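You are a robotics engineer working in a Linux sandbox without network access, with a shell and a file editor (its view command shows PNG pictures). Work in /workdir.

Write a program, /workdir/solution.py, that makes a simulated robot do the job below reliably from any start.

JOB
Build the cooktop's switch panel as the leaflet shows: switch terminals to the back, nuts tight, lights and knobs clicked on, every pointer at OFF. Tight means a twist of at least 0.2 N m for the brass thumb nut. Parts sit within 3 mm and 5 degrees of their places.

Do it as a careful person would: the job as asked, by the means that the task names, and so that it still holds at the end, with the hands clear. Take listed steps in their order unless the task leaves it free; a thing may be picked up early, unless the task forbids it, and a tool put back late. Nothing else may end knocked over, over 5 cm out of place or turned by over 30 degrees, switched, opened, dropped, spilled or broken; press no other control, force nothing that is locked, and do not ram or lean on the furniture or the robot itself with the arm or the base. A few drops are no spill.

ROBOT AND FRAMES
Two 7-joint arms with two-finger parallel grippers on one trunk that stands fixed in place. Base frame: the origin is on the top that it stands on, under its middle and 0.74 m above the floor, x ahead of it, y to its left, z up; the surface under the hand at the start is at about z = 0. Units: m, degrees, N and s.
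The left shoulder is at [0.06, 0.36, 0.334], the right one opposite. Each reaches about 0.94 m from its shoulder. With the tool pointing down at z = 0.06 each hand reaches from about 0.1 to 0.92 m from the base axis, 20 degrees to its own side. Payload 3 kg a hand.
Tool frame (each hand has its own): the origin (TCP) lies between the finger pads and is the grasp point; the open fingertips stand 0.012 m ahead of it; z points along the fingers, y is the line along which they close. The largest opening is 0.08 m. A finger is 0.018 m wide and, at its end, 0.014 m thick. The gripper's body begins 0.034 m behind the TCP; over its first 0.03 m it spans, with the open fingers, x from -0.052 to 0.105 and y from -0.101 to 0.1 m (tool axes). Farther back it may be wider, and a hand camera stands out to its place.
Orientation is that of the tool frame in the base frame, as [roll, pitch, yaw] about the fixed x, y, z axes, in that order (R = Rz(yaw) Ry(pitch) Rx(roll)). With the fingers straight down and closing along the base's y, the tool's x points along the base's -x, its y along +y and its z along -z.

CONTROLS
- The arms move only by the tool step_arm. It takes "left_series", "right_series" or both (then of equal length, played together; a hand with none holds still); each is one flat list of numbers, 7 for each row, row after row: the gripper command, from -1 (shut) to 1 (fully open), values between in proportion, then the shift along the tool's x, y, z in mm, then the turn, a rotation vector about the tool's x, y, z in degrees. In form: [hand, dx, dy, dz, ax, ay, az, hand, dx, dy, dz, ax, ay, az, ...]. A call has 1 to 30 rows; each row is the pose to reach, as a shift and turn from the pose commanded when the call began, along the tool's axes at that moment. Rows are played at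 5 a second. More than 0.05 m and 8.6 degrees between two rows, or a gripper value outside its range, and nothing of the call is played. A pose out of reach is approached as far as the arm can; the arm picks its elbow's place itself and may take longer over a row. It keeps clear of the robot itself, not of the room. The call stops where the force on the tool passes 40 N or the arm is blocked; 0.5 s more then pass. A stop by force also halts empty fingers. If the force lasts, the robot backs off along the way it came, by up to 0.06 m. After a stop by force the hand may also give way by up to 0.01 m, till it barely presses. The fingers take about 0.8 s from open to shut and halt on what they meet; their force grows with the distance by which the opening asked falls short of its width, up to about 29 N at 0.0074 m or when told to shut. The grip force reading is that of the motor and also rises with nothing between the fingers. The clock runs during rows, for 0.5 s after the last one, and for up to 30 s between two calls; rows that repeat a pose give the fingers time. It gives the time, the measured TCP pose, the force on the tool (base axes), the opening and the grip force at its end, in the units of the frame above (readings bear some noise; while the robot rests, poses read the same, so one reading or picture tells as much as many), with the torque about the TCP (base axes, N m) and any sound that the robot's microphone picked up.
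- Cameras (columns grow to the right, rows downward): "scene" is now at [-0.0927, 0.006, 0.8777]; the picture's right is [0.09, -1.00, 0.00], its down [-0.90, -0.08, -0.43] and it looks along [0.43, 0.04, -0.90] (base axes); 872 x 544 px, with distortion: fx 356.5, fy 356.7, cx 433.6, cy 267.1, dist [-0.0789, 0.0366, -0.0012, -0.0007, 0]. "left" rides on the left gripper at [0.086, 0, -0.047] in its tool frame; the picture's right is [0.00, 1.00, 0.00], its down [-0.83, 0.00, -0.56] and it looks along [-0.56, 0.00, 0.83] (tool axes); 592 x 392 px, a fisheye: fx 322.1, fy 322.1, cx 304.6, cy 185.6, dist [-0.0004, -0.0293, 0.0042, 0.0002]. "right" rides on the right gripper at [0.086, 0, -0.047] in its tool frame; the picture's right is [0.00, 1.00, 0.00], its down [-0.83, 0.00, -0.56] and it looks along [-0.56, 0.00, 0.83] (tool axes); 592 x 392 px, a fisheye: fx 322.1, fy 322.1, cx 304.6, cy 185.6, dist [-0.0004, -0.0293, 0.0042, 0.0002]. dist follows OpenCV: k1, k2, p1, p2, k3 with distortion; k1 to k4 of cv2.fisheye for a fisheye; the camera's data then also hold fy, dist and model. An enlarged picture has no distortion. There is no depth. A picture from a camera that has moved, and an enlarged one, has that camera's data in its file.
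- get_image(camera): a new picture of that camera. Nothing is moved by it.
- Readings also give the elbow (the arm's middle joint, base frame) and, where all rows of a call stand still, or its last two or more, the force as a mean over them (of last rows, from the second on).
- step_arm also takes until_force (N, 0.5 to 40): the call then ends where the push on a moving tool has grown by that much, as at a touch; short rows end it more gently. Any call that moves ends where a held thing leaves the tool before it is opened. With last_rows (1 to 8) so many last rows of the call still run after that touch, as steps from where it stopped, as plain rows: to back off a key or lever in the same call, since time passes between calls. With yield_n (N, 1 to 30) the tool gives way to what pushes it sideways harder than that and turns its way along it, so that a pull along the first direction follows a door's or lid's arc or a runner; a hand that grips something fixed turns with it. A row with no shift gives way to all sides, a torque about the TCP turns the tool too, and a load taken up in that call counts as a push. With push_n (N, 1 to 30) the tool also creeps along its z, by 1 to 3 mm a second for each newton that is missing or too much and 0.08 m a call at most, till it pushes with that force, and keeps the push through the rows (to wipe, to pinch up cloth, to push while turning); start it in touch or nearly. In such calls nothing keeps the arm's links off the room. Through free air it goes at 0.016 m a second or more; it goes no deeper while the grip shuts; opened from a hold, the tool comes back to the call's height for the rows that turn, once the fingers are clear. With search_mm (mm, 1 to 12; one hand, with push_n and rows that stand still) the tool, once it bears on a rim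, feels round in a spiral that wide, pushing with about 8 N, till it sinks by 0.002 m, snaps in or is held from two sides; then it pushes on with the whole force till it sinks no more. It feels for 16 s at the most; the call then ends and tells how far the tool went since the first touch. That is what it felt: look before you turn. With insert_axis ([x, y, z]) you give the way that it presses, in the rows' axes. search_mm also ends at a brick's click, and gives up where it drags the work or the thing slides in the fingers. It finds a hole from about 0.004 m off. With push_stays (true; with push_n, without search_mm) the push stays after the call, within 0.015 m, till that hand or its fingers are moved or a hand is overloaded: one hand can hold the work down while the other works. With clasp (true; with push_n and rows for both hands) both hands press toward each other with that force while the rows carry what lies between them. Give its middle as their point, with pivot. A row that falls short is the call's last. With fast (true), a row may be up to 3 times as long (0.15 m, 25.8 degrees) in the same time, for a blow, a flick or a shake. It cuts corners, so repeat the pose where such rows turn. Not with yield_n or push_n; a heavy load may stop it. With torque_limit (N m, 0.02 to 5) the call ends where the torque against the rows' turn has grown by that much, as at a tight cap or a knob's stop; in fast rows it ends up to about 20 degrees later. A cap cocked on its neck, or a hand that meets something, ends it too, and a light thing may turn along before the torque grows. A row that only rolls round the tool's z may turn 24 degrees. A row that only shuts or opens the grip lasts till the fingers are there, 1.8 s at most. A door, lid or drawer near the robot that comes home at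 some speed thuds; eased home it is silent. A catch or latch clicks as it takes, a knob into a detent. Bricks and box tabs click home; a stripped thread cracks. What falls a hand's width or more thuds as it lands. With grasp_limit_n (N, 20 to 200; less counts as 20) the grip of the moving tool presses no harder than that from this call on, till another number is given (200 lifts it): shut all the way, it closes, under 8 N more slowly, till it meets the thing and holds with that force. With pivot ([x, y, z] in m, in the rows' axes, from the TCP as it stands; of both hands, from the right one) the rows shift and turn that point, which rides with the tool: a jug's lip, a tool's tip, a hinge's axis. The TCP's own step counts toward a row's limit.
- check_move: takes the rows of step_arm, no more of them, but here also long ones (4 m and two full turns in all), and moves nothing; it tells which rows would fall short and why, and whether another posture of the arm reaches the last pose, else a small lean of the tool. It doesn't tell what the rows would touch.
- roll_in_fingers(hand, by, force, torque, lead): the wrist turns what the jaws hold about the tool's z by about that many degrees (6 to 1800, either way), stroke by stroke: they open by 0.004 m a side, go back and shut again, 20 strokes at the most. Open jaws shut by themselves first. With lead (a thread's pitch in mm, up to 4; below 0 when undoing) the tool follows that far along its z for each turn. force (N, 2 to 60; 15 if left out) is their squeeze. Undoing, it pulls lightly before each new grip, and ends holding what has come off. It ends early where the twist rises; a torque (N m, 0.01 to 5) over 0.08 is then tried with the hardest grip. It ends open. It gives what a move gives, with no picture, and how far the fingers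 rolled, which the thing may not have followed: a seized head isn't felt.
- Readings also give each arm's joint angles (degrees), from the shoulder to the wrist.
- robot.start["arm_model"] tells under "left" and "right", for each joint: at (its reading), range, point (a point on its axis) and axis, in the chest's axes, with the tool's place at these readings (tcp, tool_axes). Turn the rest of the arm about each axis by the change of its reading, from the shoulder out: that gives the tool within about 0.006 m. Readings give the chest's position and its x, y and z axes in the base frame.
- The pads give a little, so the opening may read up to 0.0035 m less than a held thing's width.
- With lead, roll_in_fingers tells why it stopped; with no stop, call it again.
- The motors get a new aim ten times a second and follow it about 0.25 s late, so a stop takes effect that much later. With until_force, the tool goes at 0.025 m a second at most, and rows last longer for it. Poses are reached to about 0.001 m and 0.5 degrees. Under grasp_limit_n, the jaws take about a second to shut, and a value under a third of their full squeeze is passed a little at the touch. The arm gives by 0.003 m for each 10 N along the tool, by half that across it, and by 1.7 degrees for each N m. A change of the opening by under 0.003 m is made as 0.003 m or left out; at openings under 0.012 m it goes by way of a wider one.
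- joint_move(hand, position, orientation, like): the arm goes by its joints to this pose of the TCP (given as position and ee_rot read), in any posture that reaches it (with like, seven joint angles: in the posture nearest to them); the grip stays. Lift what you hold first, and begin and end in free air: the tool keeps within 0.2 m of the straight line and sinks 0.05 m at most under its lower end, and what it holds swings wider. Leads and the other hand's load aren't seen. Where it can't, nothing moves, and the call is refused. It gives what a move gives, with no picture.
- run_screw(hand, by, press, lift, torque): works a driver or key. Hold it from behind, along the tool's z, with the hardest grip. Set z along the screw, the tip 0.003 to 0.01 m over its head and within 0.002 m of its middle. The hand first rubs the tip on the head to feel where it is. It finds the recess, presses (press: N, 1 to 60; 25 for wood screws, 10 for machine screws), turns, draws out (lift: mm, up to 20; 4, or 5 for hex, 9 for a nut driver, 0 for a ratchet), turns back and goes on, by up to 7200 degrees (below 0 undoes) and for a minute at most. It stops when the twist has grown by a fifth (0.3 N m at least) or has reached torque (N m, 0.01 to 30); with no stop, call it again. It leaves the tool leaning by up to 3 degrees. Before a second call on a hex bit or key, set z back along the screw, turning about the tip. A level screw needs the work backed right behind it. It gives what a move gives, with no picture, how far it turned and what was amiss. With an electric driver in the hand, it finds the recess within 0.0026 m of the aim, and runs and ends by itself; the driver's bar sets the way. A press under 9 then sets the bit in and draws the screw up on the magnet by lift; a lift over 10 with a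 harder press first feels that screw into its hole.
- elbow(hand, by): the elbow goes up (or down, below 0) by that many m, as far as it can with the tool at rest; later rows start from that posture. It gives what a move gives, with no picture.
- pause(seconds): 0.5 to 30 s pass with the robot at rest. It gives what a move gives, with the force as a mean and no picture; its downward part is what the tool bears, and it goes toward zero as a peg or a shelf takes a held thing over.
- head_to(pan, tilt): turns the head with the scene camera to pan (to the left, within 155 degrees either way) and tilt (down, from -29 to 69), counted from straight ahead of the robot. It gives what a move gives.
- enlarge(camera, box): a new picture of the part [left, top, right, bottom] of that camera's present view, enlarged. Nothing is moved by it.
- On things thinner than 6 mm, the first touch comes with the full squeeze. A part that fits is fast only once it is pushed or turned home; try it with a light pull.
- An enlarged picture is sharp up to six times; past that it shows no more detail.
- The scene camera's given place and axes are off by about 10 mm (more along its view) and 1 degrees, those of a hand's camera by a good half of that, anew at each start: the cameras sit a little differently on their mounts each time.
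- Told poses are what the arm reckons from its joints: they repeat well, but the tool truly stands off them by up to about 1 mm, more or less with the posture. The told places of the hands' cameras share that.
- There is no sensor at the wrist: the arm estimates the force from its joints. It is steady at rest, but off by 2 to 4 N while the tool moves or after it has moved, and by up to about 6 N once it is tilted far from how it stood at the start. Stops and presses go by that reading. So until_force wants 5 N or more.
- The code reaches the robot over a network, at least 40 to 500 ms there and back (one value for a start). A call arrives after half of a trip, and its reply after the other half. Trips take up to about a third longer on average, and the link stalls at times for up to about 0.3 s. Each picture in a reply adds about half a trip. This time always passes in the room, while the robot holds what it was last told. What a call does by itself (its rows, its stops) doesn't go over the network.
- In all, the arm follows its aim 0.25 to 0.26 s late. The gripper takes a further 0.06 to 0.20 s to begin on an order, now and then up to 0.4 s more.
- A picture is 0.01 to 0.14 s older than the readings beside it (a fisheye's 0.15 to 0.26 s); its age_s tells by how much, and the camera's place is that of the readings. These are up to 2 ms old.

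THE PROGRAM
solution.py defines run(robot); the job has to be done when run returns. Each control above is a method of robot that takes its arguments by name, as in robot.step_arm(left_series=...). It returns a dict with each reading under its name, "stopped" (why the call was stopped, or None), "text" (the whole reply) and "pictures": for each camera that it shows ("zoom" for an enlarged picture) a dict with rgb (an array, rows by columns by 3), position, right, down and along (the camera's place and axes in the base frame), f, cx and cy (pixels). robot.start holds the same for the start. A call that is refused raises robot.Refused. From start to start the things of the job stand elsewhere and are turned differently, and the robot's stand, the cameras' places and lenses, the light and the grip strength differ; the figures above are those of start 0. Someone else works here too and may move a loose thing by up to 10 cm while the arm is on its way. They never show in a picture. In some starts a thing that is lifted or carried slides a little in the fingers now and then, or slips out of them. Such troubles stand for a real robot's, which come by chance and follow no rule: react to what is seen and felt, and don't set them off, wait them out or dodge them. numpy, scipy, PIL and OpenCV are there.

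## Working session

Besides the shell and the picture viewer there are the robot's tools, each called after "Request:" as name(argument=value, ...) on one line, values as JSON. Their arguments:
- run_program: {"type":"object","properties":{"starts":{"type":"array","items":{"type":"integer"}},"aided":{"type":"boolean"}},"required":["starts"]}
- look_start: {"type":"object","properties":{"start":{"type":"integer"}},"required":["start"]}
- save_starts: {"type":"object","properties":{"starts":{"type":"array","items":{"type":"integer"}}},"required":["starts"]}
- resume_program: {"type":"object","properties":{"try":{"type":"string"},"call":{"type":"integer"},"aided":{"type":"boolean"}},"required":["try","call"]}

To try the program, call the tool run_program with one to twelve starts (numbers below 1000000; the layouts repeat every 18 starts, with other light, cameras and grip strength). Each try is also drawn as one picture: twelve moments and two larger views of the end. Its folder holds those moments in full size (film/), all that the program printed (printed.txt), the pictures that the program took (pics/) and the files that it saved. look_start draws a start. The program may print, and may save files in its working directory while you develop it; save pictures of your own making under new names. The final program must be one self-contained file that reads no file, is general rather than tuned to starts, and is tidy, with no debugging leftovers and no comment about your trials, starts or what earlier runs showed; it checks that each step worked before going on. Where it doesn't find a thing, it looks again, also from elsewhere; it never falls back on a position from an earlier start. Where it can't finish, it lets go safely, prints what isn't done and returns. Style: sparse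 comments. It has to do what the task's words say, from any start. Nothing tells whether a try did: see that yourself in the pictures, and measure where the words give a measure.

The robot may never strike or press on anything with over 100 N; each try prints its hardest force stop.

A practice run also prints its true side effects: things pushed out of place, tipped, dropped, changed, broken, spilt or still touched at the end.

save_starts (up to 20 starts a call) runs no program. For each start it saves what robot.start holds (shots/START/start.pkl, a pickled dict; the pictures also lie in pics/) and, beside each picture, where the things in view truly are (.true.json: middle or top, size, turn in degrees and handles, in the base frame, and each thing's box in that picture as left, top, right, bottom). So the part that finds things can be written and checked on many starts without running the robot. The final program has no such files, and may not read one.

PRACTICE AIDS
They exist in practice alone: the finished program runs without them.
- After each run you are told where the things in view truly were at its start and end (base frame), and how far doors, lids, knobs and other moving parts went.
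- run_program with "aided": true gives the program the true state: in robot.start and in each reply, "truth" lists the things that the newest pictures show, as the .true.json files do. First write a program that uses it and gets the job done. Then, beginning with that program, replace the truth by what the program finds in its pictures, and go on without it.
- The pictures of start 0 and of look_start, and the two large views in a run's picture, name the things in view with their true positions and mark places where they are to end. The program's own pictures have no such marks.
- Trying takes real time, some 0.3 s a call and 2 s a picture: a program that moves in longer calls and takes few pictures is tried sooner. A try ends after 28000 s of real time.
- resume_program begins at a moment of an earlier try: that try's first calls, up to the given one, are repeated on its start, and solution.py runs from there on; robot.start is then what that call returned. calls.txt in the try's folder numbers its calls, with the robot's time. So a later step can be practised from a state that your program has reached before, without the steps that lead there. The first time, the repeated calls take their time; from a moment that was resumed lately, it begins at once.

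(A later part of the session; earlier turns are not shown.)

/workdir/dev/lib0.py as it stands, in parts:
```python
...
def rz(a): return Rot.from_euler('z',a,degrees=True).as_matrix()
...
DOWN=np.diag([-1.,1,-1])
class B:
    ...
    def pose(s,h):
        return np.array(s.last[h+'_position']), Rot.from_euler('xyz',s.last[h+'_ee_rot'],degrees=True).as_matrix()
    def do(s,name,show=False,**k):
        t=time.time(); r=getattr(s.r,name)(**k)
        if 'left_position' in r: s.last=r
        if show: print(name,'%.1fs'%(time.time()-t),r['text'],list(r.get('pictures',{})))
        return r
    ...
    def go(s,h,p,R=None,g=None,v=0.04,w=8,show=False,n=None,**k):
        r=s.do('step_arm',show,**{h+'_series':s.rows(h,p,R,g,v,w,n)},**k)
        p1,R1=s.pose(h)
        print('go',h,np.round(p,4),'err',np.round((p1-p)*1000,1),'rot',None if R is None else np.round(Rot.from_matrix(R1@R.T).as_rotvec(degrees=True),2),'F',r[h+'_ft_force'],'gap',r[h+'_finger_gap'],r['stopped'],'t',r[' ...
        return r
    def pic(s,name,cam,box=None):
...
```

Request:
run_program(starts=[0], aided=true)

```text
start 0: the program ran to its end; ended at 15 s after 13 calls; force stops 0; side effects: none; picture: runs/003_start0/film.png
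truly, at the start (base frame, m): brown burner switch middle [0.207, 0.241, 0.026], turned -116.0 degrees; white burner switch middle [0.246, 0.351, 0.026], turned 112.0 degrees; brown burner switch middle [0.382, 0.298, 0.026], turned -73.0 degrees; white burner switch middle [0.397, 0.392, 0.026], turned -135.0 degrees; dial plate middle [0.408, 0.057, 0.018], turned -92.0 degrees; dial ring middle [0.226, -0.22, 0.005], turned -76.0 degrees; dial ring middle [0.263, -0.414, 0.005], turned 158.0 degrees; dial ring middle [0.15, -0.053, 0.005], turned -158.0 degrees; dial ring middle [0.385, -0.439, 0.005], turned -59.0 degrees; brass thumb nut middle [0.24, -0.295, 0.008], turned 20.0 degrees; brass thumb nut middle [0.336, -0.224, 0.008], turned 157.0 degrees; red pilot light middle [0.509, 0.352, 0.007], turned -89.0 degrees; orange pilot light middle [0.504, 0.239, 0.006], turned 20.0 degrees; burner knob middle [0.448, -0.207, 0.012], turned -97.0 degrees; burner knob middle [0.391, -0.324, 0.012], turned -101.0 degrees; burner knob middle [0.486, -0.088, 0.012], turned 73.0 degrees
truly, at the end (base frame, m): brown burner switch middle [0.207, 0.241, 0.026], turned -116.0 degrees; white burner switch middle [0.246, 0.351, 0.026], turned 112.0 degrees; brown burner switch middle [0.382, 0.298, 0.026], turned -73.0 degrees; white burner switch middle [0.397, 0.392, 0.026], turned -135.0 degrees; dial plate middle [0.408, 0.057, 0.018], turned -92.0 degrees; dial ring middle [0.226, -0.22, 0.005], turned -76.0 degrees; dial ring middle [0.263, -0.414, 0.005], turned 158.0 degrees; dial ring middle [0.15, -0.053, 0.005], turned -158.0 degrees; dial ring middle [0.385, -0.439, 0.005], turned -59.0 degrees; brass thumb nut middle [0.24, -0.295, 0.008], turned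 20.0 degrees; brass thumb nut middle [0.336, -0.224, 0.008], turned 157.0 degrees; red pilot light middle [0.509, 0.352, 0.007], turned -89.0 degrees; orange pilot light middle [0.504, 0.239, 0.006], turned 20.0 degrees; burner knob middle [0.448, -0.207, 0.012], turned -97.0 degrees; burner knob middle [0.391, -0.324, 0.012], turned -101.0 degrees; burner knob middle [0.486, -0.088, 0.012], turned 73.0 degrees
 [0.0, 0.052]}, {'name': 'dial plate', 'centre': [0.408, 0.057, 0.018], 'size': [0.34, 0.058, 0.003], 'yaw': -92.0, 'tilt': 0, 'foot_top_z': [0.016, 0.019]}, {'name': 'dial ring', 'centre': [0.226, -0.22, 0.005], 'size': [0.042, 0.042, 0.009], 'yaw': -76.0, 'tilt': 0, 'foot_top_z': [0.0, 0.009]}, {'name': 'dial ring', 'centre': [0.263, -0.414, 0.005], 'size': [0.042, 0.042, 0.009], 'yaw': 158.0, 'tilt': 0, 'foot_top_z': [0.0, 0.009]}, {'name': 'dial ring', 'centre': [0.15, -0.053, 0.005], 'size': [0.042, 0.042, 0.009], 'yaw': -158.0, 'tilt': 0, 'foot_top_z': [0.0, 0.009]}, {'name': 'dial ring', 'centre': [0.385, -0.439, 0.005], 'size': [0.042, 0.042, 0.009], 'yaw': -59.0, 'tilt': 0, 'foot_top_z': [0.0, 0.009]}, {'name': 'brass thumb nut', 'centre': [0.24, -0.295, 0.008], 'size': [0.026, 0.026, 0.015], 'yaw': 20.0, 'tilt': 0, 'foot_top_z': [0.0, 0.015]}, {'name': 'brass thumb nut', 'centre': [0.336, -0.224, 0.008], 'size': [0.026, 0.026, 0.015], 'yaw': 157.0, 'tilt': 0, 'foot_top_z': [0.0, 0.015]}, {'name': 'red pilot light', 'centre': [0.509, 0.352, 0.007], 'size': [0.013, 0.013, 0.024], 'yaw': -89.0, 'tilt': 92, 'foot_top_z': [0.0, 0.013]}, {'name': 'orange pilot light', 'centre': [0.504, 0.239, 0.006], 'size': [0.013, 0.013, 0.024], 'yaw': 20.0, 'tilt': 92, 'foot_top_z': [-0.001, 0.014]}, {'name': 'burner knob', 'centre': [0.448, -0.207, 0.012], 'size': [0.037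, 0.035, 0.024], 'yaw': -97.0, 'tilt': 0, 'foot_top_z': [0.0, 0.024]}, {'name': 'burner knob', 'centre': [0.391, -0.324, 0.012], 'size': [0.037, 0.035, 0.024], 'yaw': -101.0, 'tilt': 0, 'foot_top_z': [0.0, 0.024]}, {'name': 'burner knob', 'centre': [0.486, -0.088, 0.012], 'size': [0.037, 0.035, 0.024], 'yaw': 73.0, 'tilt': 0, 'foot_top_z': [0.0, 0.024]}], 'pictures': {}}
head_to 0.9s clock: 15.2
left_position: [0.3205, 0.1706, 0.1201]
left_ee_rot: [-179.9, 0.2, -0.1]
left_ft_force: [0.4, 0.0, -1.6]
left_torque: [0.02, 0.04, -0.19]
left_finger_gap: 0.0801
left_gripper_force: 0.0
left_joint angles: [-2.3, -13.2, 45.5, 169.1, 25.5, 22.5, -161.4]
left_elbow: [0.047, 0.3009, 0.6551]
right_position: [0.6, -0.2495, 0.356]
right_ee_rot: [-180.0, 0.0, 180.0]
right_ft_force: [-1.0, -0.3, 0.3]
right_torque: [-0.18, 0.09, -0.01]
right_finger_gap: 0.0801
right_gripper_force: 0.0
right_joint angles: [6.8, -0.4, 4.7, 115.5, 0.0, 64.9, 11.6]
right_elbow: [0.1392, -0.3439, 0.651]
chest position: [0.0001, -0.0001, 0.3343]
chest axes: [[1.0, 0.0, 0.0], [0.0, 1.0, 0.0], [0.0, 0.0, 1.0]]
head pan, tilt: [-0.1, 64.9] []
```

```bash
cd /workdir && cut -c1-420 runs/003_start0/printed.txt | grep -v '^right_\|^chest' | head -50; python3 -c "
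import cv2,numpy as np
d='runs/003_start0/'
f=lambda n: cv2.resize(cv2.imread(d+n+'.png'),(740,490))
cv2.imwrite('pics/t.png',np.vstack([np.hstack([f('a1'),f('a1z')]),np.hstack([f('a2'),f('a2z')]),np.hstack([f('a3'),f('a3z')])]))"
```

```text
/workdir/runs/003_start0 ['Refused', 'start']
step_arm 2.6s clock: 3.4
left_position: [0.33, 0.2997, 0.1498]
left_ee_rot: [-180.0, 0.2, -179.9]
left_ft_force: [-0.2, -0.3, -0.5]
left_torque: [0.18, -0.09, 0.0]
left_finger_gap: 0.0801
left_gripper_force: 0.0
left_joint angles: [-32.1, -42.4, 62.4, 173.8, 57.0, 45.4, -24.4]
left_elbow: [-0.0579, 0.2, 0.593]
left joints allow a turn about the tool's z of: [180.0, -150.0]
head pan, tilt: [5.0, 64.7] []
go left [0.33 0.3  0.15] err [ 0.  -0.3 -0.2] rot [ 0.  -0.2  0.1] F [-0.2, -0.3, -0.5] gap 0.0801 None t 3.4
dict_keys(['stopped', 'text', 'clock', 'left_position', 'left_ee_rot', 'left_ft_force', 'left_torque', 'left_finger_gap', 'left_gripper_force', 'left_joint angles', 'left_elbow', 'right_position', 'right_ee_rot', 'right_ft_force', 'right_torque', 'right_finger_gap', 'right_gripper_force', 'right_joint angles', 'right_elbow', "left joints allow a turn about the tool's z of", 'chest position', 'chest axes', 'head pan, 
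pic a0 (392, 592, 3) 322.1 0.9s
go left [0.39  0.298 0.075] err [ 0.   0.1 -0.1] rot [ 0.1  0.3 -0. ] F [-0.5, 0.2, 0.7] gap 0.0801 None t 5.1
pic a1 (392, 592, 3) 322.1 1.1s
pic a1z (592, 592, 3) 1217.9 0.9s
go left [0.32 0.17 0.1 ] err [-1.3 -0.5  0.3] rot [-0.2 -0.3 -0.1] F [0.3, -0.2, -0.5] gap 0.0801 None t 7.2
pic a2 (392, 592, 3) 322.1 0.8s
pic a2z (592, 592, 3) 886.3 0.8s
step_arm 4.3s clock: 13.2
left_position: [0.3206, 0.1706, 0.1202]
left_ee_rot: [-179.9, 0.2, -0.4]
left_ft_force: [0.4, -0.1, -1.5]
left_torque: [0.03, 0.04, -0.19]
left_finger_gap: 0.0801
left_gripper_force: 0.0
left_joint angles: [-2.2, -13.2, 45.5, 169.1, 25.5, 22.5, -161.7]
left_elbow: [0.047, 0.3009, 0.6551]
left joints allow a turn about the tool's z of: [50.0, -310.0]
head pan, tilt: [5.0, 64.7] []
go left [0.32 0.17 0.12] err [0.6 0.6 0.2] rot [ 0.1  0.2 -0.4] F [0.4, -0.1, -1.5] gap 0.0801 None t 13.2
pic a3 (392, 592, 3) 322.1 1.1s
pic a3z (592, 592, 3) 886.3 0.9s
check_move 0.3s every row is in reach []
{'stopped': None, 'text': 'every row is in reach', 'every row is in reach': '', 'truth': [{'name': 'brown burner switch', 'centre': [0.207, 0.241, 0.026], 'size': [0.04, 0.053, 0.052], 'yaw': -116.0, 'tilt': 0, 'foot_top_z': [0.0, 0.052]}, {'name': 'white burner switch', 'centre': [0.246, 0.351, 0.026], 'size': [0.04, 0.053, 0.052], 'yaw': 112.0, 'tilt': 0, 'foot_top_z': [0.0, 0.052]}, {'name': 'brown burner switch',
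head_to 0.9s clock: 15.2
left_position: [0.3205, 0.1706, 0.1201]
left_ee_rot: [-179.9, 0.2, -0.1]
left_ft_force: [0.4, 0.0, -1.6]
left_torque: [0.02, 0.04, -0.19]
left_finger_gap: 0.0801
left_gripper_force: 0.0
left_joint angles: [-2.3, -13.2, 45.5, 169.1, 25.5, 22.5, -161.4]
left_elbow: [0.047, 0.3009, 0.6551]
head pan, tilt: [-0.1, 64.9] []
```

View /workdir/pics/t.png

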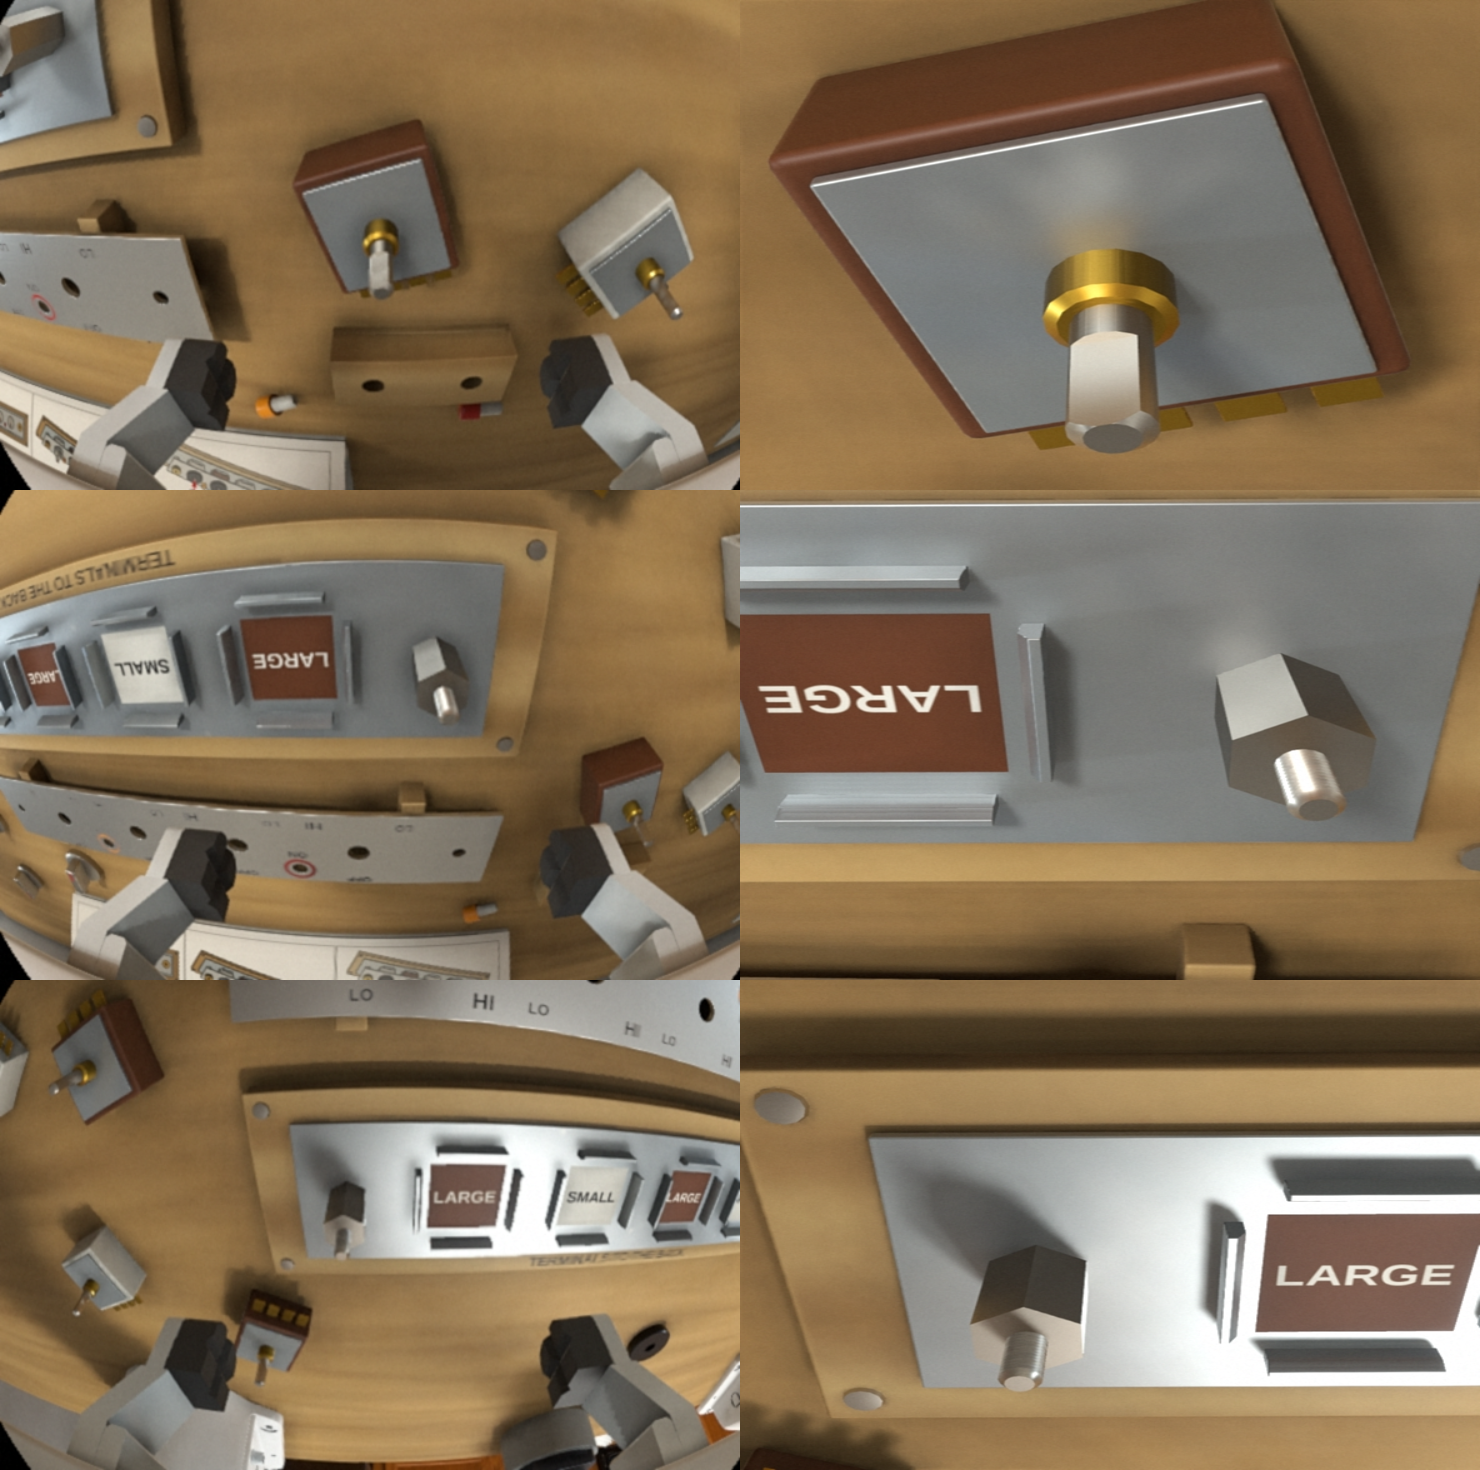

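```bash
cd /workdir && cat > solution.py <<'EOF'
import sys,os; sys.path.insert(0,'/workdir/dev')
from lib0 import *
def run(robot):
    b=B(robot)
    def chk(h,p,R):
        p0,R0=b.pose(h)
        d=R0.T@(np.array(p)-p0); a=Rot.from_matrix(R0.T@R).as_rotvec(degrees=True)
        t=time.time()
        r=robot.check_move(**{h+'_series':[1,*map(float,d*1000),*map(float,a)]})
        print('CHK',h,p,'%.1fs'%(time.time()-t),r['text'],[k for k in r if k not in('text','pictures','stopped')])
    b.go('right',[0.40,-0.36,0.15],DOWN)
    print(b.last['right_joint angles'])
    for r in (0.25,0.2,0.17,0.14,0.12):
        for yaw in (0,180):
            print('r',r,'yaw',yaw,end=' ')
            chk('right',[0.06+r,-0.36,0.015],rz(yaw)@DOWN)
    for r in (0.25,0.2,0.17,0.14,0.12):
        print(r)
        try:
            x=b.do('joint_move',hand='right',position=[0.06+r,-0.36,0.09],orientation=[180,0,0])
            print(x['text'].split('\n')[0], x['right_position'],x['right_joint angles'],x['right_elbow'],x['stopped'])
            chk('right',[0.06+r,-0.36,0.015],rz(180)@DOWN)
            b.pic('r%d'%(r*100),'scene')
        except robot.Refused as e: print('refused',e)
EOF
```

```text
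(no output)
```

Request:
run_program(starts=[13], aided=true)

```text
start 13: the program ran to its end; ended at 17 s after 20 calls; force stops 0; side effects: none; picture: runs/004_start13/film.png
truly, at the start (base frame, m): brown burner switch middle [0.177, 0.105, 0.026], turned -18.0 degrees; white burner switch middle [0.291, 0.144, 0.026], turned 163.0 degrees; brown burner switch middle [0.401, 0.076, 0.026], turned -178.0 degrees; white burner switch middle [0.391, 0.152, 0.026], turned -75.0 degrees; dial plate middle [0.418, -0.14, 0.018], turned -93.0 degrees; dial ring middle [0.178, -0.376, 0.005], turned -135.0 degrees; dial ring middle [0.516, -0.183, 0.005], turned 85.0 degrees; dial ring middle [0.5, -0.462, 0.005], turned -162.0 degrees; dial ring middle [0.287, -0.421, 0.005], turned -85.0 degrees; brass thumb nut middle [0.3, -0.529, 0.008], turned -134.0 degrees; red pilot light middle [0.517, 0.086, 0.006], turned 46.0 degrees; orange pilot light middle [0.523, 0.017, 0.007], turned 136.0 degrees; burner knob middle [0.534, -0.355, 0.012], turned -107.0 degrees; burner knob middle [0.395, -0.473, 0.012], turned -128.0 degrees; burner knob middle [0.425, -0.362, 0.012], turned 178.0 degrees; burner knob middle [0.58, -0.524, 0.012], turned 84.0 degrees
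truly, at the end (base frame, m): brown burner switch middle [0.177, 0.105, 0.026], turned -18.0 degrees; white burner switch middle [0.291, 0.144, 0.026], turned 163.0 degrees; brown burner switch middle [0.401, 0.076, 0.026], turned -178.0 degrees; white burner switch middle [0.391, 0.152, 0.026], turned -75.0 degrees; dial plate middle [0.418, -0.14, 0.018], turned -93.0 degrees; dial ring middle [0.178, -0.376, 0.005], turned -135.0 degrees; dial ring middle [0.516, -0.183, 0.005], turned 85.0 degrees; dial ring middle [0.5, -0.462, 0.005], turned -162.0 degrees; dial ring middle [0.287, -0.421, 0.005], turned -85.0 degrees; brass thumb nut middle [0.146, -0.603, 0.008], turned 117.0 degrees; brass thumb nut middle [0.3, -0.529, 0.008], turned -134.0 degrees; red pilot light middle [0.517, 0.086, 0.006], turned 46.0 degrees; orange pilot light middle [0.523, 0.017, 0.007], turned 136.0 degrees; burner knob middle [0.534, -0.355, 0.012], turned -107.0 degrees; burner knob middle [0.395, -0.473, 0.012], turned -128.0 degrees; burner knob middle [0.425, -0.362, 0.012], turned 178.0 degrees
t the shoulder); short by 0.031 m and 29.0 degrees; another posture of the arm reaches the last pose) ['right hand would fall short', 'truth']
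r 0.17 yaw 0 CHK right [0.23, -0.36, 0.015] 0.4s right hand would fall short: row 1 (row 1: joint 4 at its end (1 is at the shoulder); short by 0.097 m and 0.0 degrees; no clear posture reaches the last pose from here; it does with the tool turned by [0.0, 30.0, 0.0] degrees about the base axes) ['right hand would fall short', 'truth']
r 0.17 yaw 180 CHK right [0.23, -0.36, 0.015] 0.6s right hand would fall short: row 1 (row 1: joint 4 at its end (1 is at the shoulder); short by 0.097 m and 80.0 degrees; another posture of the arm reaches the last pose) ['right hand would fall short', 'truth']
r 0.14 yaw 0 CHK right [0.2, -0.36, 0.015] 0.8s right hand would fall short: row 1 (row 1: joint 4 at its end (1 is at the shoulder); short by 0.138 m and 0.0 degrees; no clear posture reaches the last pose from here) ['right hand would fall short', 'truth']
r 0.14 yaw 180 CHK right [0.2, -0.36, 0.015] 0.5s right hand would fall short: row 1 (row 1: joint 4 at its end (1 is at the shoulder); short by 0.138 m and 103.0 degrees; no clear posture reaches the last pose from here; it does with the tool turned by [0.0, 15.0, 0.0] degrees about the base axes) ['right hand would fall short', 'truth']
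r 0.12 yaw 0 CHK right [0.18, -0.36, 0.015] 0.4s right hand would fall short: row 1 (row 1: joint 4 at its end (1 is at the shoulder); short by 0.16 m and 0.0 degrees; no clear posture reaches the last pose from here) ['right hand would fall short', 'truth']
r 0.12 yaw 180 CHK right [0.18, -0.36, 0.015] 0.6s right hand would fall short: row 1 (row 1: the arm would meet the robot's body; short by 0.16 m and 112.0 degrees; no clear posture reaches the last pose from here) ['right hand would fall short', 'truth']
0.25
clock: 11.3 [0.3103, -0.3598, 0.09] [-60.6, 20.9, 74.0, 157.6, 127.7, -25.8, 61.9] [0.195, -0.4381, 0.6211] None
CHK right [0.31, -0.36, 0.015] 0.7s every row is in reach ['every row is in reach', 'truth']
pic r25 (544, 872, 3) 448.5 1.2s
0.2
clock: 14.1 [0.2601, -0.3603, 0.0899] [-72.1, 12.9, 87.3, 165.7, 135.4, -18.8, 58.3] [0.1609, -0.4049, 0.6409] None
CHK right [0.26, -0.36, 0.015] 0.3s every row is in reach ['every row is in reach', 'truth']
pic r20 (544, 872, 3) 448.5 1.3s
0.17
refused it found no way there; nothing moved
0.14
refused it found no way there; nothing moved
0.12
refused it found no way there; nothing moved
```

```bash
cd /workdir && cat > dev/kin.py <<'EOF'
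import numpy as np, pickle
from lib0 import *
LIM=np.array([[-164,164],[-99,99],[-164,164],[6,174],[-164,164],[-33,179],[-209,119]],float)
SH={'left':np.array([.06,.36,.3343]),'right':np.array([.06,-.36,.3343])}
SG={'left':np.array([-1,1,-1,1,-1,1,-1.]),'right':np.ones(7)}
def vz(a):
    c,s=np.cos(a),np.sin(a);o=np.zeros_like(c)
    return np.stack([c,-s,o,s,c,o,o,o,o+1],-1).reshape(*np.shape(a),3,3)
def vy(a):
    c,s=np.cos(a),np.sin(a);o=np.zeros_like(c)
    return np.stack([c,o,s,o,o+1,o,-s,o,c],-1).reshape(*np.shape(a),3,3)
UP=np.array([.0825,0,.316]);FORE=np.array([-.0825,0,.384])
def fk(h,J):
    q=np.radians(np.asarray(J,float)*SG[h])
    R1=vz(q[...,0]);R3=R1@vy(q[...,1])@vz(q[...,2]);E=SH[h]+R3@UP
    R4=R3@vy(q[...,3]);W=E+R4@FORE;R5=R4@vz(q[...,4]);R6=R5@vy(q[...,5]);R=R6@vz(q[...,6])
    return W+R6@np.array([-.088,0,.207]),R,(R1,R3,R4,R5,R6,E,W)
def ik(h,p,R,step=2.,margin=0):
    j7=np.arange(LIM[6,0],LIM[6,1]+.1,step);q7=np.radians(j7*SG[h][6])
    R6=R@vz(-q7);W=p-R6@np.array([-.088,0,.207]);v6=np.einsum('nji,nj->ni',R6,SH[h]-W)
    a,b=np.linalg.norm(UP),np.linalg.norm(FORE)
    with np.errstate(invalid='ignore'):
        q4=np.arccos(((v6**2).sum(1)-a*a-b*b)/(2*a*b))+np.arctan2(UP[0],UP[2])-np.arctan2(FORE[0],FORE[2])
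        v4=-(FORE+vy(-q4)@UP);out=[]
        for s in(1,-1):
            q6=s*np.arccos(v4[:,2]/np.hypot(v6[:,0],v6[:,2]))-np.arctan2(v6[:,0],v6[:,2])
            v5=np.einsum('nij,nj->ni',vy(q6),v6)
            q5=np.arctan2(v4[:,1],v4[:,0])-np.arctan2(v5[:,1],v5[:,0])
            R3=R6@vy(-q6)@vz(-q5)@vy(-q4)
            for t in(1,-1):
                q=np.stack([np.arctan2(t*R3[:,1,2],t*R3[:,0,2]),t*np.arccos(R3[:,2,2]),np.arctan2(t*R3[:,2,1],-t*R3[:,2,0]),q4,q5,q6,q7],1)
                J=(np.degrees(q)*SG[h]+180)%360-180;J[:,6]=j7;out.append(J)
    J=np.vstack(out)
    return J[((J>=LIM[:,0]+margin)&(J<=LIM[:,1]-margin)).all(1)]
EOF
cd dev && python3 -c "
from kin import *
np.set_printoptions(precision=3,suppress=True,linewidth=200)
print(fk('left',[-32.1, -42.4, 62.4, 173.8, 57.0, 45.4, -24.4])[:2])
print(fk('right',[-72.1, 12.9, 87.3, 165.7, 135.4, -18.8, 58.3])[:2])
for z in (0.012,0.08):
 for r in (0.3,.25,.22,.2,.18,.16,.14,.12):
    s=''
    for yaw in range(-180,180,15):
        J=ik('right',np.array([.06+r,-.36,z]),rz(yaw)@DOWN,1,1)
        s+='%4d'%len(J)
    J=ik('right',np.array([.06+r,-.36,z]),rz(180)@DOWN,1,1)
    print(z,r,s, 'min|J5|',np.abs(J[:,4]).min().round() if len(J) else None)
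for r in (.17,.14):
    J=ik('right',np.array([.06+r,-.36,.015]),rz(180)@DOWN,6,1);print(J.round(),fk('right',J)[2][5].round(2))
"
```

```text
(array([0.33, 0.3 , 0.15]), array([[-1.   , -0.002,  0.003],
       [-0.002,  1.   , -0.001],
       [-0.003, -0.001, -1.   ]]))
(array([ 0.26, -0.36,  0.09]), array([[ 1.   , -0.003,  0.002],
       [-0.003, -1.   , -0.003],
       [ 0.002,  0.003, -1.   ]]))
0.012 0.3  334 358 358 358 358 358 334 332 359 355 337 352 358 364 379 391 379 364 358 352 337 355 359 332 min|J5| 0.0
0.012 0.25  360 420 446 446 446 420 360 328 364 403 413 413 413 421 436 446 436 421 413 413 413 403 364 328 min|J5| 46.0
0.012 0.22  272 288 288 288 288 288 272 242 222 234 249 255 255 265 280 288 280 265 255 255 249 234 222 242 min|J5| 64.0
0.012 0.2  244 244 244 244 244 244 244 226 196 183 198 211 211 222 237 244 237 222 211 211 198 183 196 226 min|J5| 114.0
0.012 0.18  210 210 210 210 210 210 210 210 186 156 156 171 177 189 204 210 204 189 177 171 156 156 186 210 min|J5| 119.0
0.012 0.16  170 170 170 170 170 170 170 170 170 142 117 124 137 150 165 170 165 150 137 124 117 142 170 170 min|J5| 128.0
0.012 0.14  122 122 122 122 122 122 122 122 122 122  92  76  85 104 119 122 119 104  85  76  92 122 122 122 min|J5| 139.0
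0.012 0.12   50  50  50  50  50  50  50  50  50  50  50  37  25  35  50  50  50  35  25  37  50  50  50  50 min|J5| 151.0
0.08 0.3  328 322 340 352 340 322 328 358 388 388 374 344 322 334 364 388 364 334 322 344 374 388 388 358 min|J5| 12.0
0.08 0.25  236 236 236 236 236 236 236 236 236 224 194 170 170 184 214 236 214 184 170 170 194 224 236 236 min|J5| 110.0
0.08 0.22  264 264 264 264 264 264 264 264 264 236 206 198 198 214 244 264 244 214 198 198 206 236 264 264 min|J5| 106.0
0.08 0.2  284 284 284 284 284 284 284 284 274 244 218 218 218 236 266 284 266 236 218 218 218 244 274 284 min|J5| 102.0
0.08 0.18  228 228 228 228 228 228 228 228 228 214 184 162 162 182 212 228 212 182 162 162 184 214 228 228 min|J5| 119.0
0.08 0.16  160 160 160 160 160 160 160 160 160 160 148 118  94 116 146 160 146 116  94 118 148 160 160 160 min|J5| 135.0
0.08 0.14   64  64  64  64  64  64  64  64  64  64  64  64  36  32  54  64  54  32  36  64  64  64  64  64 min|J5| 153.0
0.08 0.12    0   0   0   0   0   0   0   0   0   0   0   0   0   0   0   0   0   0   0   0   0   0   0   0 min|J5| None
[[ -71.   22.   38.  172. -125.   16.  -89.]
 [ -62.   20.   32.  171. -128.   13.  -83.]
 [ -52.   19.   25.  170. -131.   10.  -77.]
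 [ -44.   18.   19.  169. -135.    8.  -71.]
 [ -37.   18.   15.  168. -138.    7.  -65.]
 [ -31.   18.   11.  167. -142.    5.  -59.]
 [ -26.   18.    8.  166. -146.    4.  -53.]
 [ -22.   18.    6.  165. -149.    3.  -47.]
 [ -18.   18.    4.  164. -153.    3.  -41.]
 [ -15.   18.    3.  164. -157.    2.  -35.]
 [ -12.   18.    2.  163. -161.    2.  -29.]
 [  13.   18.   -2.  163.  160.    2.   31.]
 [  16.   18.   -3.  164.  156.    2.   37.]
 [  19.   18.   -4.  164.  152.    3.   43.]
 [  23.   18.   -6.  165.  148.    4.   49.]
 [  28.   18.   -9.  166.  144.    5.   55.]
 [  33.   18.  -12.  167.  141.    6.   61.]
 [  39.   18.  -16.  168.  137.    7.   67.]
 [  47.   18.  -21.  169.  133.    9.   73.]
 [  55.   19.  -27.  170.  130.   11.   79.]
 [  65.   20.  -34.  171.  127.   14.   85.]
 [  75.   23.  -41.  173.  124.   18.   91.]
 [ 109.  -22. -142.  172. -125.   16.  -89.]
 [ 118.  -20. -148.  171. -128.   13.  -83.]
 [ 128.  -19. -155.  170. -131.   10.  -77.]
 [ 136.  -18. -161.  169. -135.    8.  -71.]
 [-133.  -18.  159.  169.  133.    9.   73.]
 [-125.  -19.  153.  170.  130.   11.   79.]
 [-115.  -20.  146.  171.  127.   14.   85.]
 [-105.  -23.  139.  173.  124.   18.   91.]] [[ 0.17 -0.51  0.6 ]
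 [ 0.18 -0.49  0.61]
 [ 0.19 -0.48  0.61]
 [ 0.2  -0.46  0.61]
 [ 0.21 -0.45  0.61]
 [ 0.22 -0.44  0.61]
 [ 0.22 -0.43  0.61]
 [ 0.23 -0.42  0.61]
 [ 0.23 -0.41  0.61]
 [ 0.23 -0.4   0.61]
 [ 0.24 -0.39  0.61]
 [ 0.23 -0.32  0.61]
 [ 0.23 -0.32  0.61]
 [ 0.23 -0.31  0.61]
 [ 0.22 -0.3   0.61]
 [ 0.22 -0.29  0.61]
 [ 0.21 -0.28  0.61]
 [ 0.21 -0.27  0.61]
 [ 0.2  -0.25  0.61]
 [ 0.19 -0.24  0.61]
 [ 0.18 -0.22  0.61]
 [ 0.16 -0.2   0.6 ]
 [ 0.17 -0.51  0.6 ]
 [ 0.18 -0.49  0.61]
 [ 0.19 -0.48  0.61]
 [ 0.2  -0.46  0.61]
 [ 0.2  -0.25  0.61]
 [ 0.19 -0.24  0.61]
 [ 0.18 -0.22  0.61]
 [ 0.16 -0.2   0.6 ]]
[[ -56.   19.   26.  173. -139.   13.  -71.]
 [ -49.   18.   22.  172. -143.   11.  -65.]
 [ -42.   18.   18.  171. -146.    9.  -59.]
 [ -36.   17.   14.  170. -149.    8.  -53.]
 [ -30.   17.   11.  169. -152.    7.  -47.]
 [ -25.   17.    9.  169. -156.    6.  -41.]
 [ -21.   17.    7.  168. -159.    6.  -35.]
 [ -17.   17.    5.  168. -163.    5.  -29.]
 [  18.   17.   -6.  168.  162.    5.   31.]
 [  22.   17.   -7.  168.  158.    6.   37.]
 [  27.   17.  -10.  169.  155.    7.   43.]
 [  32.   17.  -12.  170.  151.    8.   49.]
 [  38.   17.  -15.  170.  148.    9.   55.]
 [  44.   18.  -19.  171.  145.   10.   61.]
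 [  51.   18.  -23.  172.  141.   11.   67.]
 [ 124.  -19. -154.  173. -139.   13.  -71.]
 [ 131.  -18. -158.  172. -143.   11.  -65.]
 [ 138.  -18. -162.  171. -146.    9.  -59.]
 [-136.  -18.  161.  171.  145.   10.   61.]
 [-129.  -18.  157.  172.  141.   11.   67.]] [[ 0.19 -0.48  0.61]
 [ 0.19 -0.47  0.61]
 [ 0.2  -0.46  0.61]
 [ 0.21 -0.44  0.61]
 [ 0.22 -0.43  0.61]
 [ 0.22 -0.42  0.61]
 [ 0.22 -0.41  0.61]
 [ 0.23 -0.4   0.61]
 [ 0.23 -0.31  0.61]
 [ 0.22 -0.3   0.61]
 [ 0.22 -0.29  0.61]
 [ 0.21 -0.28  0.61]
 [ 0.21 -0.27  0.61]
 [ 0.2  -0.26  0.61]
 [ 0.19 -0.25  0.61]
 [ 0.19 -0.48  0.61]
 [ 0.19 -0.47  0.61]
 [ 0.2  -0.46  0.61]
 [ 0.2  -0.26  0.61]
 [ 0.19 -0.25  0.61]]
```

```bash
cd /workdir && cat > solution.py <<'EOF'
import sys,os; sys.path.insert(0,'/workdir/dev')
from kin import *
def run(robot):
    b=B(robot)
    def chk(h,*poses):
        p0,R0=b.pose(h);rows=[]
        for p,R in poses:
            d=R0.T@(np.array(p)-p0); a=Rot.from_matrix(R0.T@R).as_rotvec(degrees=True)
            rows+=[1,*map(float,d*1000),*map(float,a)]
        r=robot.check_move(**{h+'_series':rows})
        return r['text'].replace('right hand would fall short: ','').replace(' (1 is at the shoulder)','')
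    def jm(h,p,R,J):
        t=time.time()
        try:
            x=b.do('joint_move',hand=h,position=list(map(float,p)),orientation=list(map(float,Rot.from_matrix(R).as_euler('xyz',degrees=True))),like=list(map(float,J)))
            print('JM',J.round(),x[h+'_joint angles'],x['stopped'],x['clock'],'%.1f'%(time.time()-t))
        except robot.Refused as e: print('refused',e)
    b.go('right',[0.40,-0.36,0.15],DOWN)
    p=np.array([.31,-.36,.10]);R=rz(180)@DOWN
    J=ik('right',p,R,1,1);J=J[np.argmin(abs(J[:,4]-155)+abs(J[:,0]))]
    jm('right',p,R,J)
    for z in (.015,.05,.1,.15):
        print(z,chk('right',([.31,-.36,z],R),([.15,-.36,z],R)))
    for lean in (10,20):
        print('lean',lean,chk('right',([.31,-.36,.015],ry(lean)@R),([.15,-.36,.015],ry(lean)@R)))
    for yaw in (30,60,90,-30,-60):
        print('yaw',yaw,chk('right',([.31,-.36,.015],rz(yaw)@R),([.15,-.36,.015],rz(yaw)@R)))
    for r in (.22,.19,.17,.15,.14,.13):
        b.go('right',[.06+r,-.36,.04],R);print(b.last['right_joint angles'])
    b.pic('s','scene')
    b.pic('h','right')
    b.go('right',[.40,-.36,.15],R);print(b.last['right_joint angles'])
    b.go('right',[.45,-.2,.15],R);print(b.last['right_joint angles'])
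    b.go('right',[.32,-.1,.12],R);print(b.last['right_joint angles'])
    b.go('right',[.32,-.1,.12],rz(90)@R);print(b.last['right_joint angles'])
EOF
cat > dev/last.sh <<'EOF'
#!/bin/bash
ls -d /workdir/runs/* | sort -V | tail -${1:-1}
EOF
chmod +x dev/last.sh
```

```text
(no output)
```

Request:
run_program(starts=[13])

```text
start 13: the program ran to its end; ended at 30 s after 25 calls; force stops 2, the hardest at 65 N; side effects: none; picture: runs/005_start13/film.png
truly, at the start (base frame, m): brown burner switch middle [0.177, 0.105, 0.026], turned -18.0 degrees; white burner switch middle [0.291, 0.144, 0.026], turned 163.0 degrees; brown burner switch middle [0.401, 0.076, 0.026], turned -178.0 degrees; white burner switch middle [0.391, 0.152, 0.026], turned -75.0 degrees; dial plate middle [0.418, -0.14, 0.018], turned -93.0 degrees; dial ring middle [0.178, -0.376, 0.005], turned -135.0 degrees; dial ring middle [0.516, -0.183, 0.005], turned 85.0 degrees; dial ring middle [0.5, -0.462, 0.005], turned -162.0 degrees; dial ring middle [0.287, -0.421, 0.005], turned -85.0 degrees; brass thumb nut middle [0.3, -0.529, 0.008], turned -134.0 degrees; red pilot light middle [0.517, 0.086, 0.006], turned 46.0 degrees; orange pilot light middle [0.523, 0.017, 0.007], turned 136.0 degrees; burner knob middle [0.534, -0.355, 0.012], turned -107.0 degrees; burner knob middle [0.395, -0.473, 0.012], turned -128.0 degrees; burner knob middle [0.425, -0.362, 0.012], turned 178.0 degrees; burner knob middle [0.58, -0.524, 0.012], turned 84.0 degrees
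truly, at the end (base frame, m): brown burner switch middle [0.177, 0.105, 0.026], turned -18.0 degrees; white burner switch middle [0.291, 0.144, 0.026], turned 163.0 degrees; brown burner switch middle [0.401, 0.076, 0.026], turned -178.0 degrees; white burner switch middle [0.391, 0.152, 0.026], turned -75.0 degrees; dial plate middle [0.418, -0.14, 0.018], turned -93.0 degrees; dial ring middle [0.178, -0.376, 0.005], turned -135.0 degrees; dial ring middle [0.516, -0.183, 0.005], turned 85.0 degrees; dial ring middle [0.5, -0.462, 0.005], turned -162.0 degrees; dial ring middle [0.287, -0.421, 0.005], turned -85.0 degrees; brass thumb nut middle [0.146, -0.603, 0.008], turned 117.0 degrees; brass thumb nut middle [0.3, -0.529, 0.008], turned -134.0 degrees; red pilot light middle [0.517, 0.086, 0.006], turned 46.0 degrees; orange pilot light middle [0.523, 0.017, 0.007], turned 136.0 degrees; burner knob middle [0.534, -0.355, 0.012], turned -107.0 degrees; burner knob middle [0.395, -0.473, 0.012], turned -128.0 degrees; burner knob middle [0.425, -0.362, 0.012], turned 178.0 degrees
 the robot's body; short by 0.103 m and 0.0 degrees; no clear posture reaches the last pose from here)
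yaw 90 row 2 (row 2: the arm would meet the robot's body; short by 0.113 m and 0.0 degrees; no clear posture reaches the last pose from here)
yaw -30 row 2 (row 2: the arm would meet the robot's body; short by 0.065 m and 0.0 degrees; no clear posture reaches the last pose from here)
yaw -60 row 2 (row 2: the arm would meet the robot's body; short by 0.098 m and 0.0 degrees; no clear posture reaches the last pose from here)
go right [ 0.28 -0.36  0.04] err [14.8  0.7 27.2] rot [0.5 0.1 0.1] F [0.1, 2.3, 2.5] gap 0.0799 stopped in row 2 (right hand): the force on the tool passed its limit at 65 N (the readings are from after the stop); the commanded pose is now the measured one t 14.3
[-25.8, 13.3, 33.8, 155.3, 153.1, -15.2, 33.3]
go right [ 0.25 -0.36  0.04] err [41.2  0.6 25. ] rot [ 0.7 -0.4 -0.1] F [-7.8, 2.1, -12.5] gap 0.0799 stopped in row 2 (right hand): the force on the tool passed its limit at 53 N (the readings are from after the stop); the commanded pose is now the measured one t 15.7
[-24.9, 12.9, 33.0, 156.3, 152.6, -13.8, 34.3]
go right [ 0.23 -0.36  0.04] err [2.6 0.5 1.3] rot [ 0.3 -0.6  0. ] F [1.0, 1.5, -0.2] gap 0.0799 None t 17.1
[7.7, 10.8, 7.3, 166.7, 148.1, -2.3, 46.8]
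go right [ 0.21 -0.36  0.04] err [5.4 0.1 0.3] rot [-0.   0.1  0. ] F [0.3, 1.4, 1.2] gap 0.0799 None t 18.3
[13.1, 10.4, 2.9, 168.8, 150.5, -1.1, 45.4]
go right [ 0.2  -0.36  0.04] err [14.1 -0.5  0.1] rot [-0.   0.2  0. ] F [0.5, 0.7, 1.6] gap 0.0799 None t 19.4
[13.2, 10.4, 2.7, 168.9, 150.5, -1.0, 45.3]
go right [ 0.19 -0.36  0.04] err [24.1 -0.5  0. ] rot [0.  0.2 0. ] F [0.5, 0.7, 1.6] gap 0.0799 None t 20.6
[13.2, 10.4, 2.7, 168.9, 150.5, -1.0, 45.3]
pic s (544, 872, 3) 448.5 1.2s
pic h (392, 592, 3) 322.1 1.2s
go right [ 0.4  -0.36  0.15] err [-11.5   0.2  -4.7] rot [-0.2 -0.8 -0.3] F [-0.7, 0.7, 1.7] gap 0.0799 None t 24.5
[-37.6, 12.8, 42.7, 137.9, 163.4, -33.0, 18.6]
go right [ 0.45 -0.2   0.15] err [ -48.7 -127.7   -1.1] rot [-0.3  -2.5   0.09] F [0.6, 0.6, -0.2] gap 0.0799 None t 26.0
[-32.0, 13.1, 43.0, 136.3, 162.0, -32.8, 25.0]
go right [ 0.32 -0.1   0.12] err [ 19.2 -52.8   6.5] rot [-0.  -0.4 -0.2] F [0.0, -0.3, 0.4] gap 0.0799 None t 28.2
[4.7, 18.2, 37.9, 134.2, 158.7, -32.8, 59.5]
go right [ 0.32 -0.1   0.12] err [ 16.9 -46.2   5.5] rot [  0.49  -0.26 -78.2 ] F [-1.1, -0.3, 1.1] gap 0.0799 None t 29.8
[12.0, 17.3, 30.5, 133.5, 163.2, -32.0, 43.8]
```

```bash
cd $(/workdir/dev/last.sh) && pwd && head -12 printed.txt
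```

```text
/workdir/runs/005_start13
go right [ 0.4  -0.36  0.15] err [-0.8  0.  -0.8] rot [-0.1 -0.1 -0. ] F [0.0, -0.1, 0.3] gap 0.0799 None t 2.0
JM [-36.  10.  41. 152. 163. -21.  21.] [-36.2, 9.3, 41.3, 152.4, 163.1, -21.3, 20.5] None 6.8 3.7
0.015 row 2 (row 2: the arm would meet the robot's body; short by 0.064 m and 0.0 degrees; no clear posture reaches the last pose from here)
0.05 row 2 (row 2: the arm would meet the robot's body; short by 0.064 m and 0.0 degrees; no clear posture reaches the last pose from here)
0.1 row 2 (row 2: the arm would meet the robot's body; short by 0.102 m and 0.0 degrees; no clear posture reaches the last pose from here)
0.15 row 2 (row 2: the arm would meet the robot's body; short by 0.079 m and 0.0 degrees; no clear posture reaches the last pose from here)
lean 10 row 2 (row 2: the arm would meet the robot's body; short by 0.055 m and 0.0 degrees; no clear posture reaches the last pose from here)
lean 20 row 2 (row 2: the arm would meet the robot's body; short by 0.046 m and 0.0 degrees; no clear posture reaches the last pose from here)
yaw 30 row 2 (row 2: the arm would meet the robot's body; short by 0.068 m and 0.0 degrees; no clear posture reaches the last pose from here)
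yaw 60 row 2 (row 2: the arm would meet the robot's body; short by 0.103 m and 0.0 degrees; no clear posture reaches the last pose from here)
yaw 90 row 2 (row 2: the arm would meet the robot's body; short by 0.113 m and 0.0 degrees; no clear posture reaches the last pose from here)
yaw -30 row 2 (row 2: the arm would meet the robot's body; short by 0.065 m and 0.0 degrees; no clear posture reaches the last pose from here)
```

```bash
cd /workdir && python3 -c "
import cv2,numpy as np
d='runs/005_start13/'
a=cv2.imread(d+'s.png');b=cv2.resize(cv2.imread(d+'h.png'),(822,544))
cv2.imwrite('pics/t.png',np.hstack([a,b]))"
```

```text
(no output)
```

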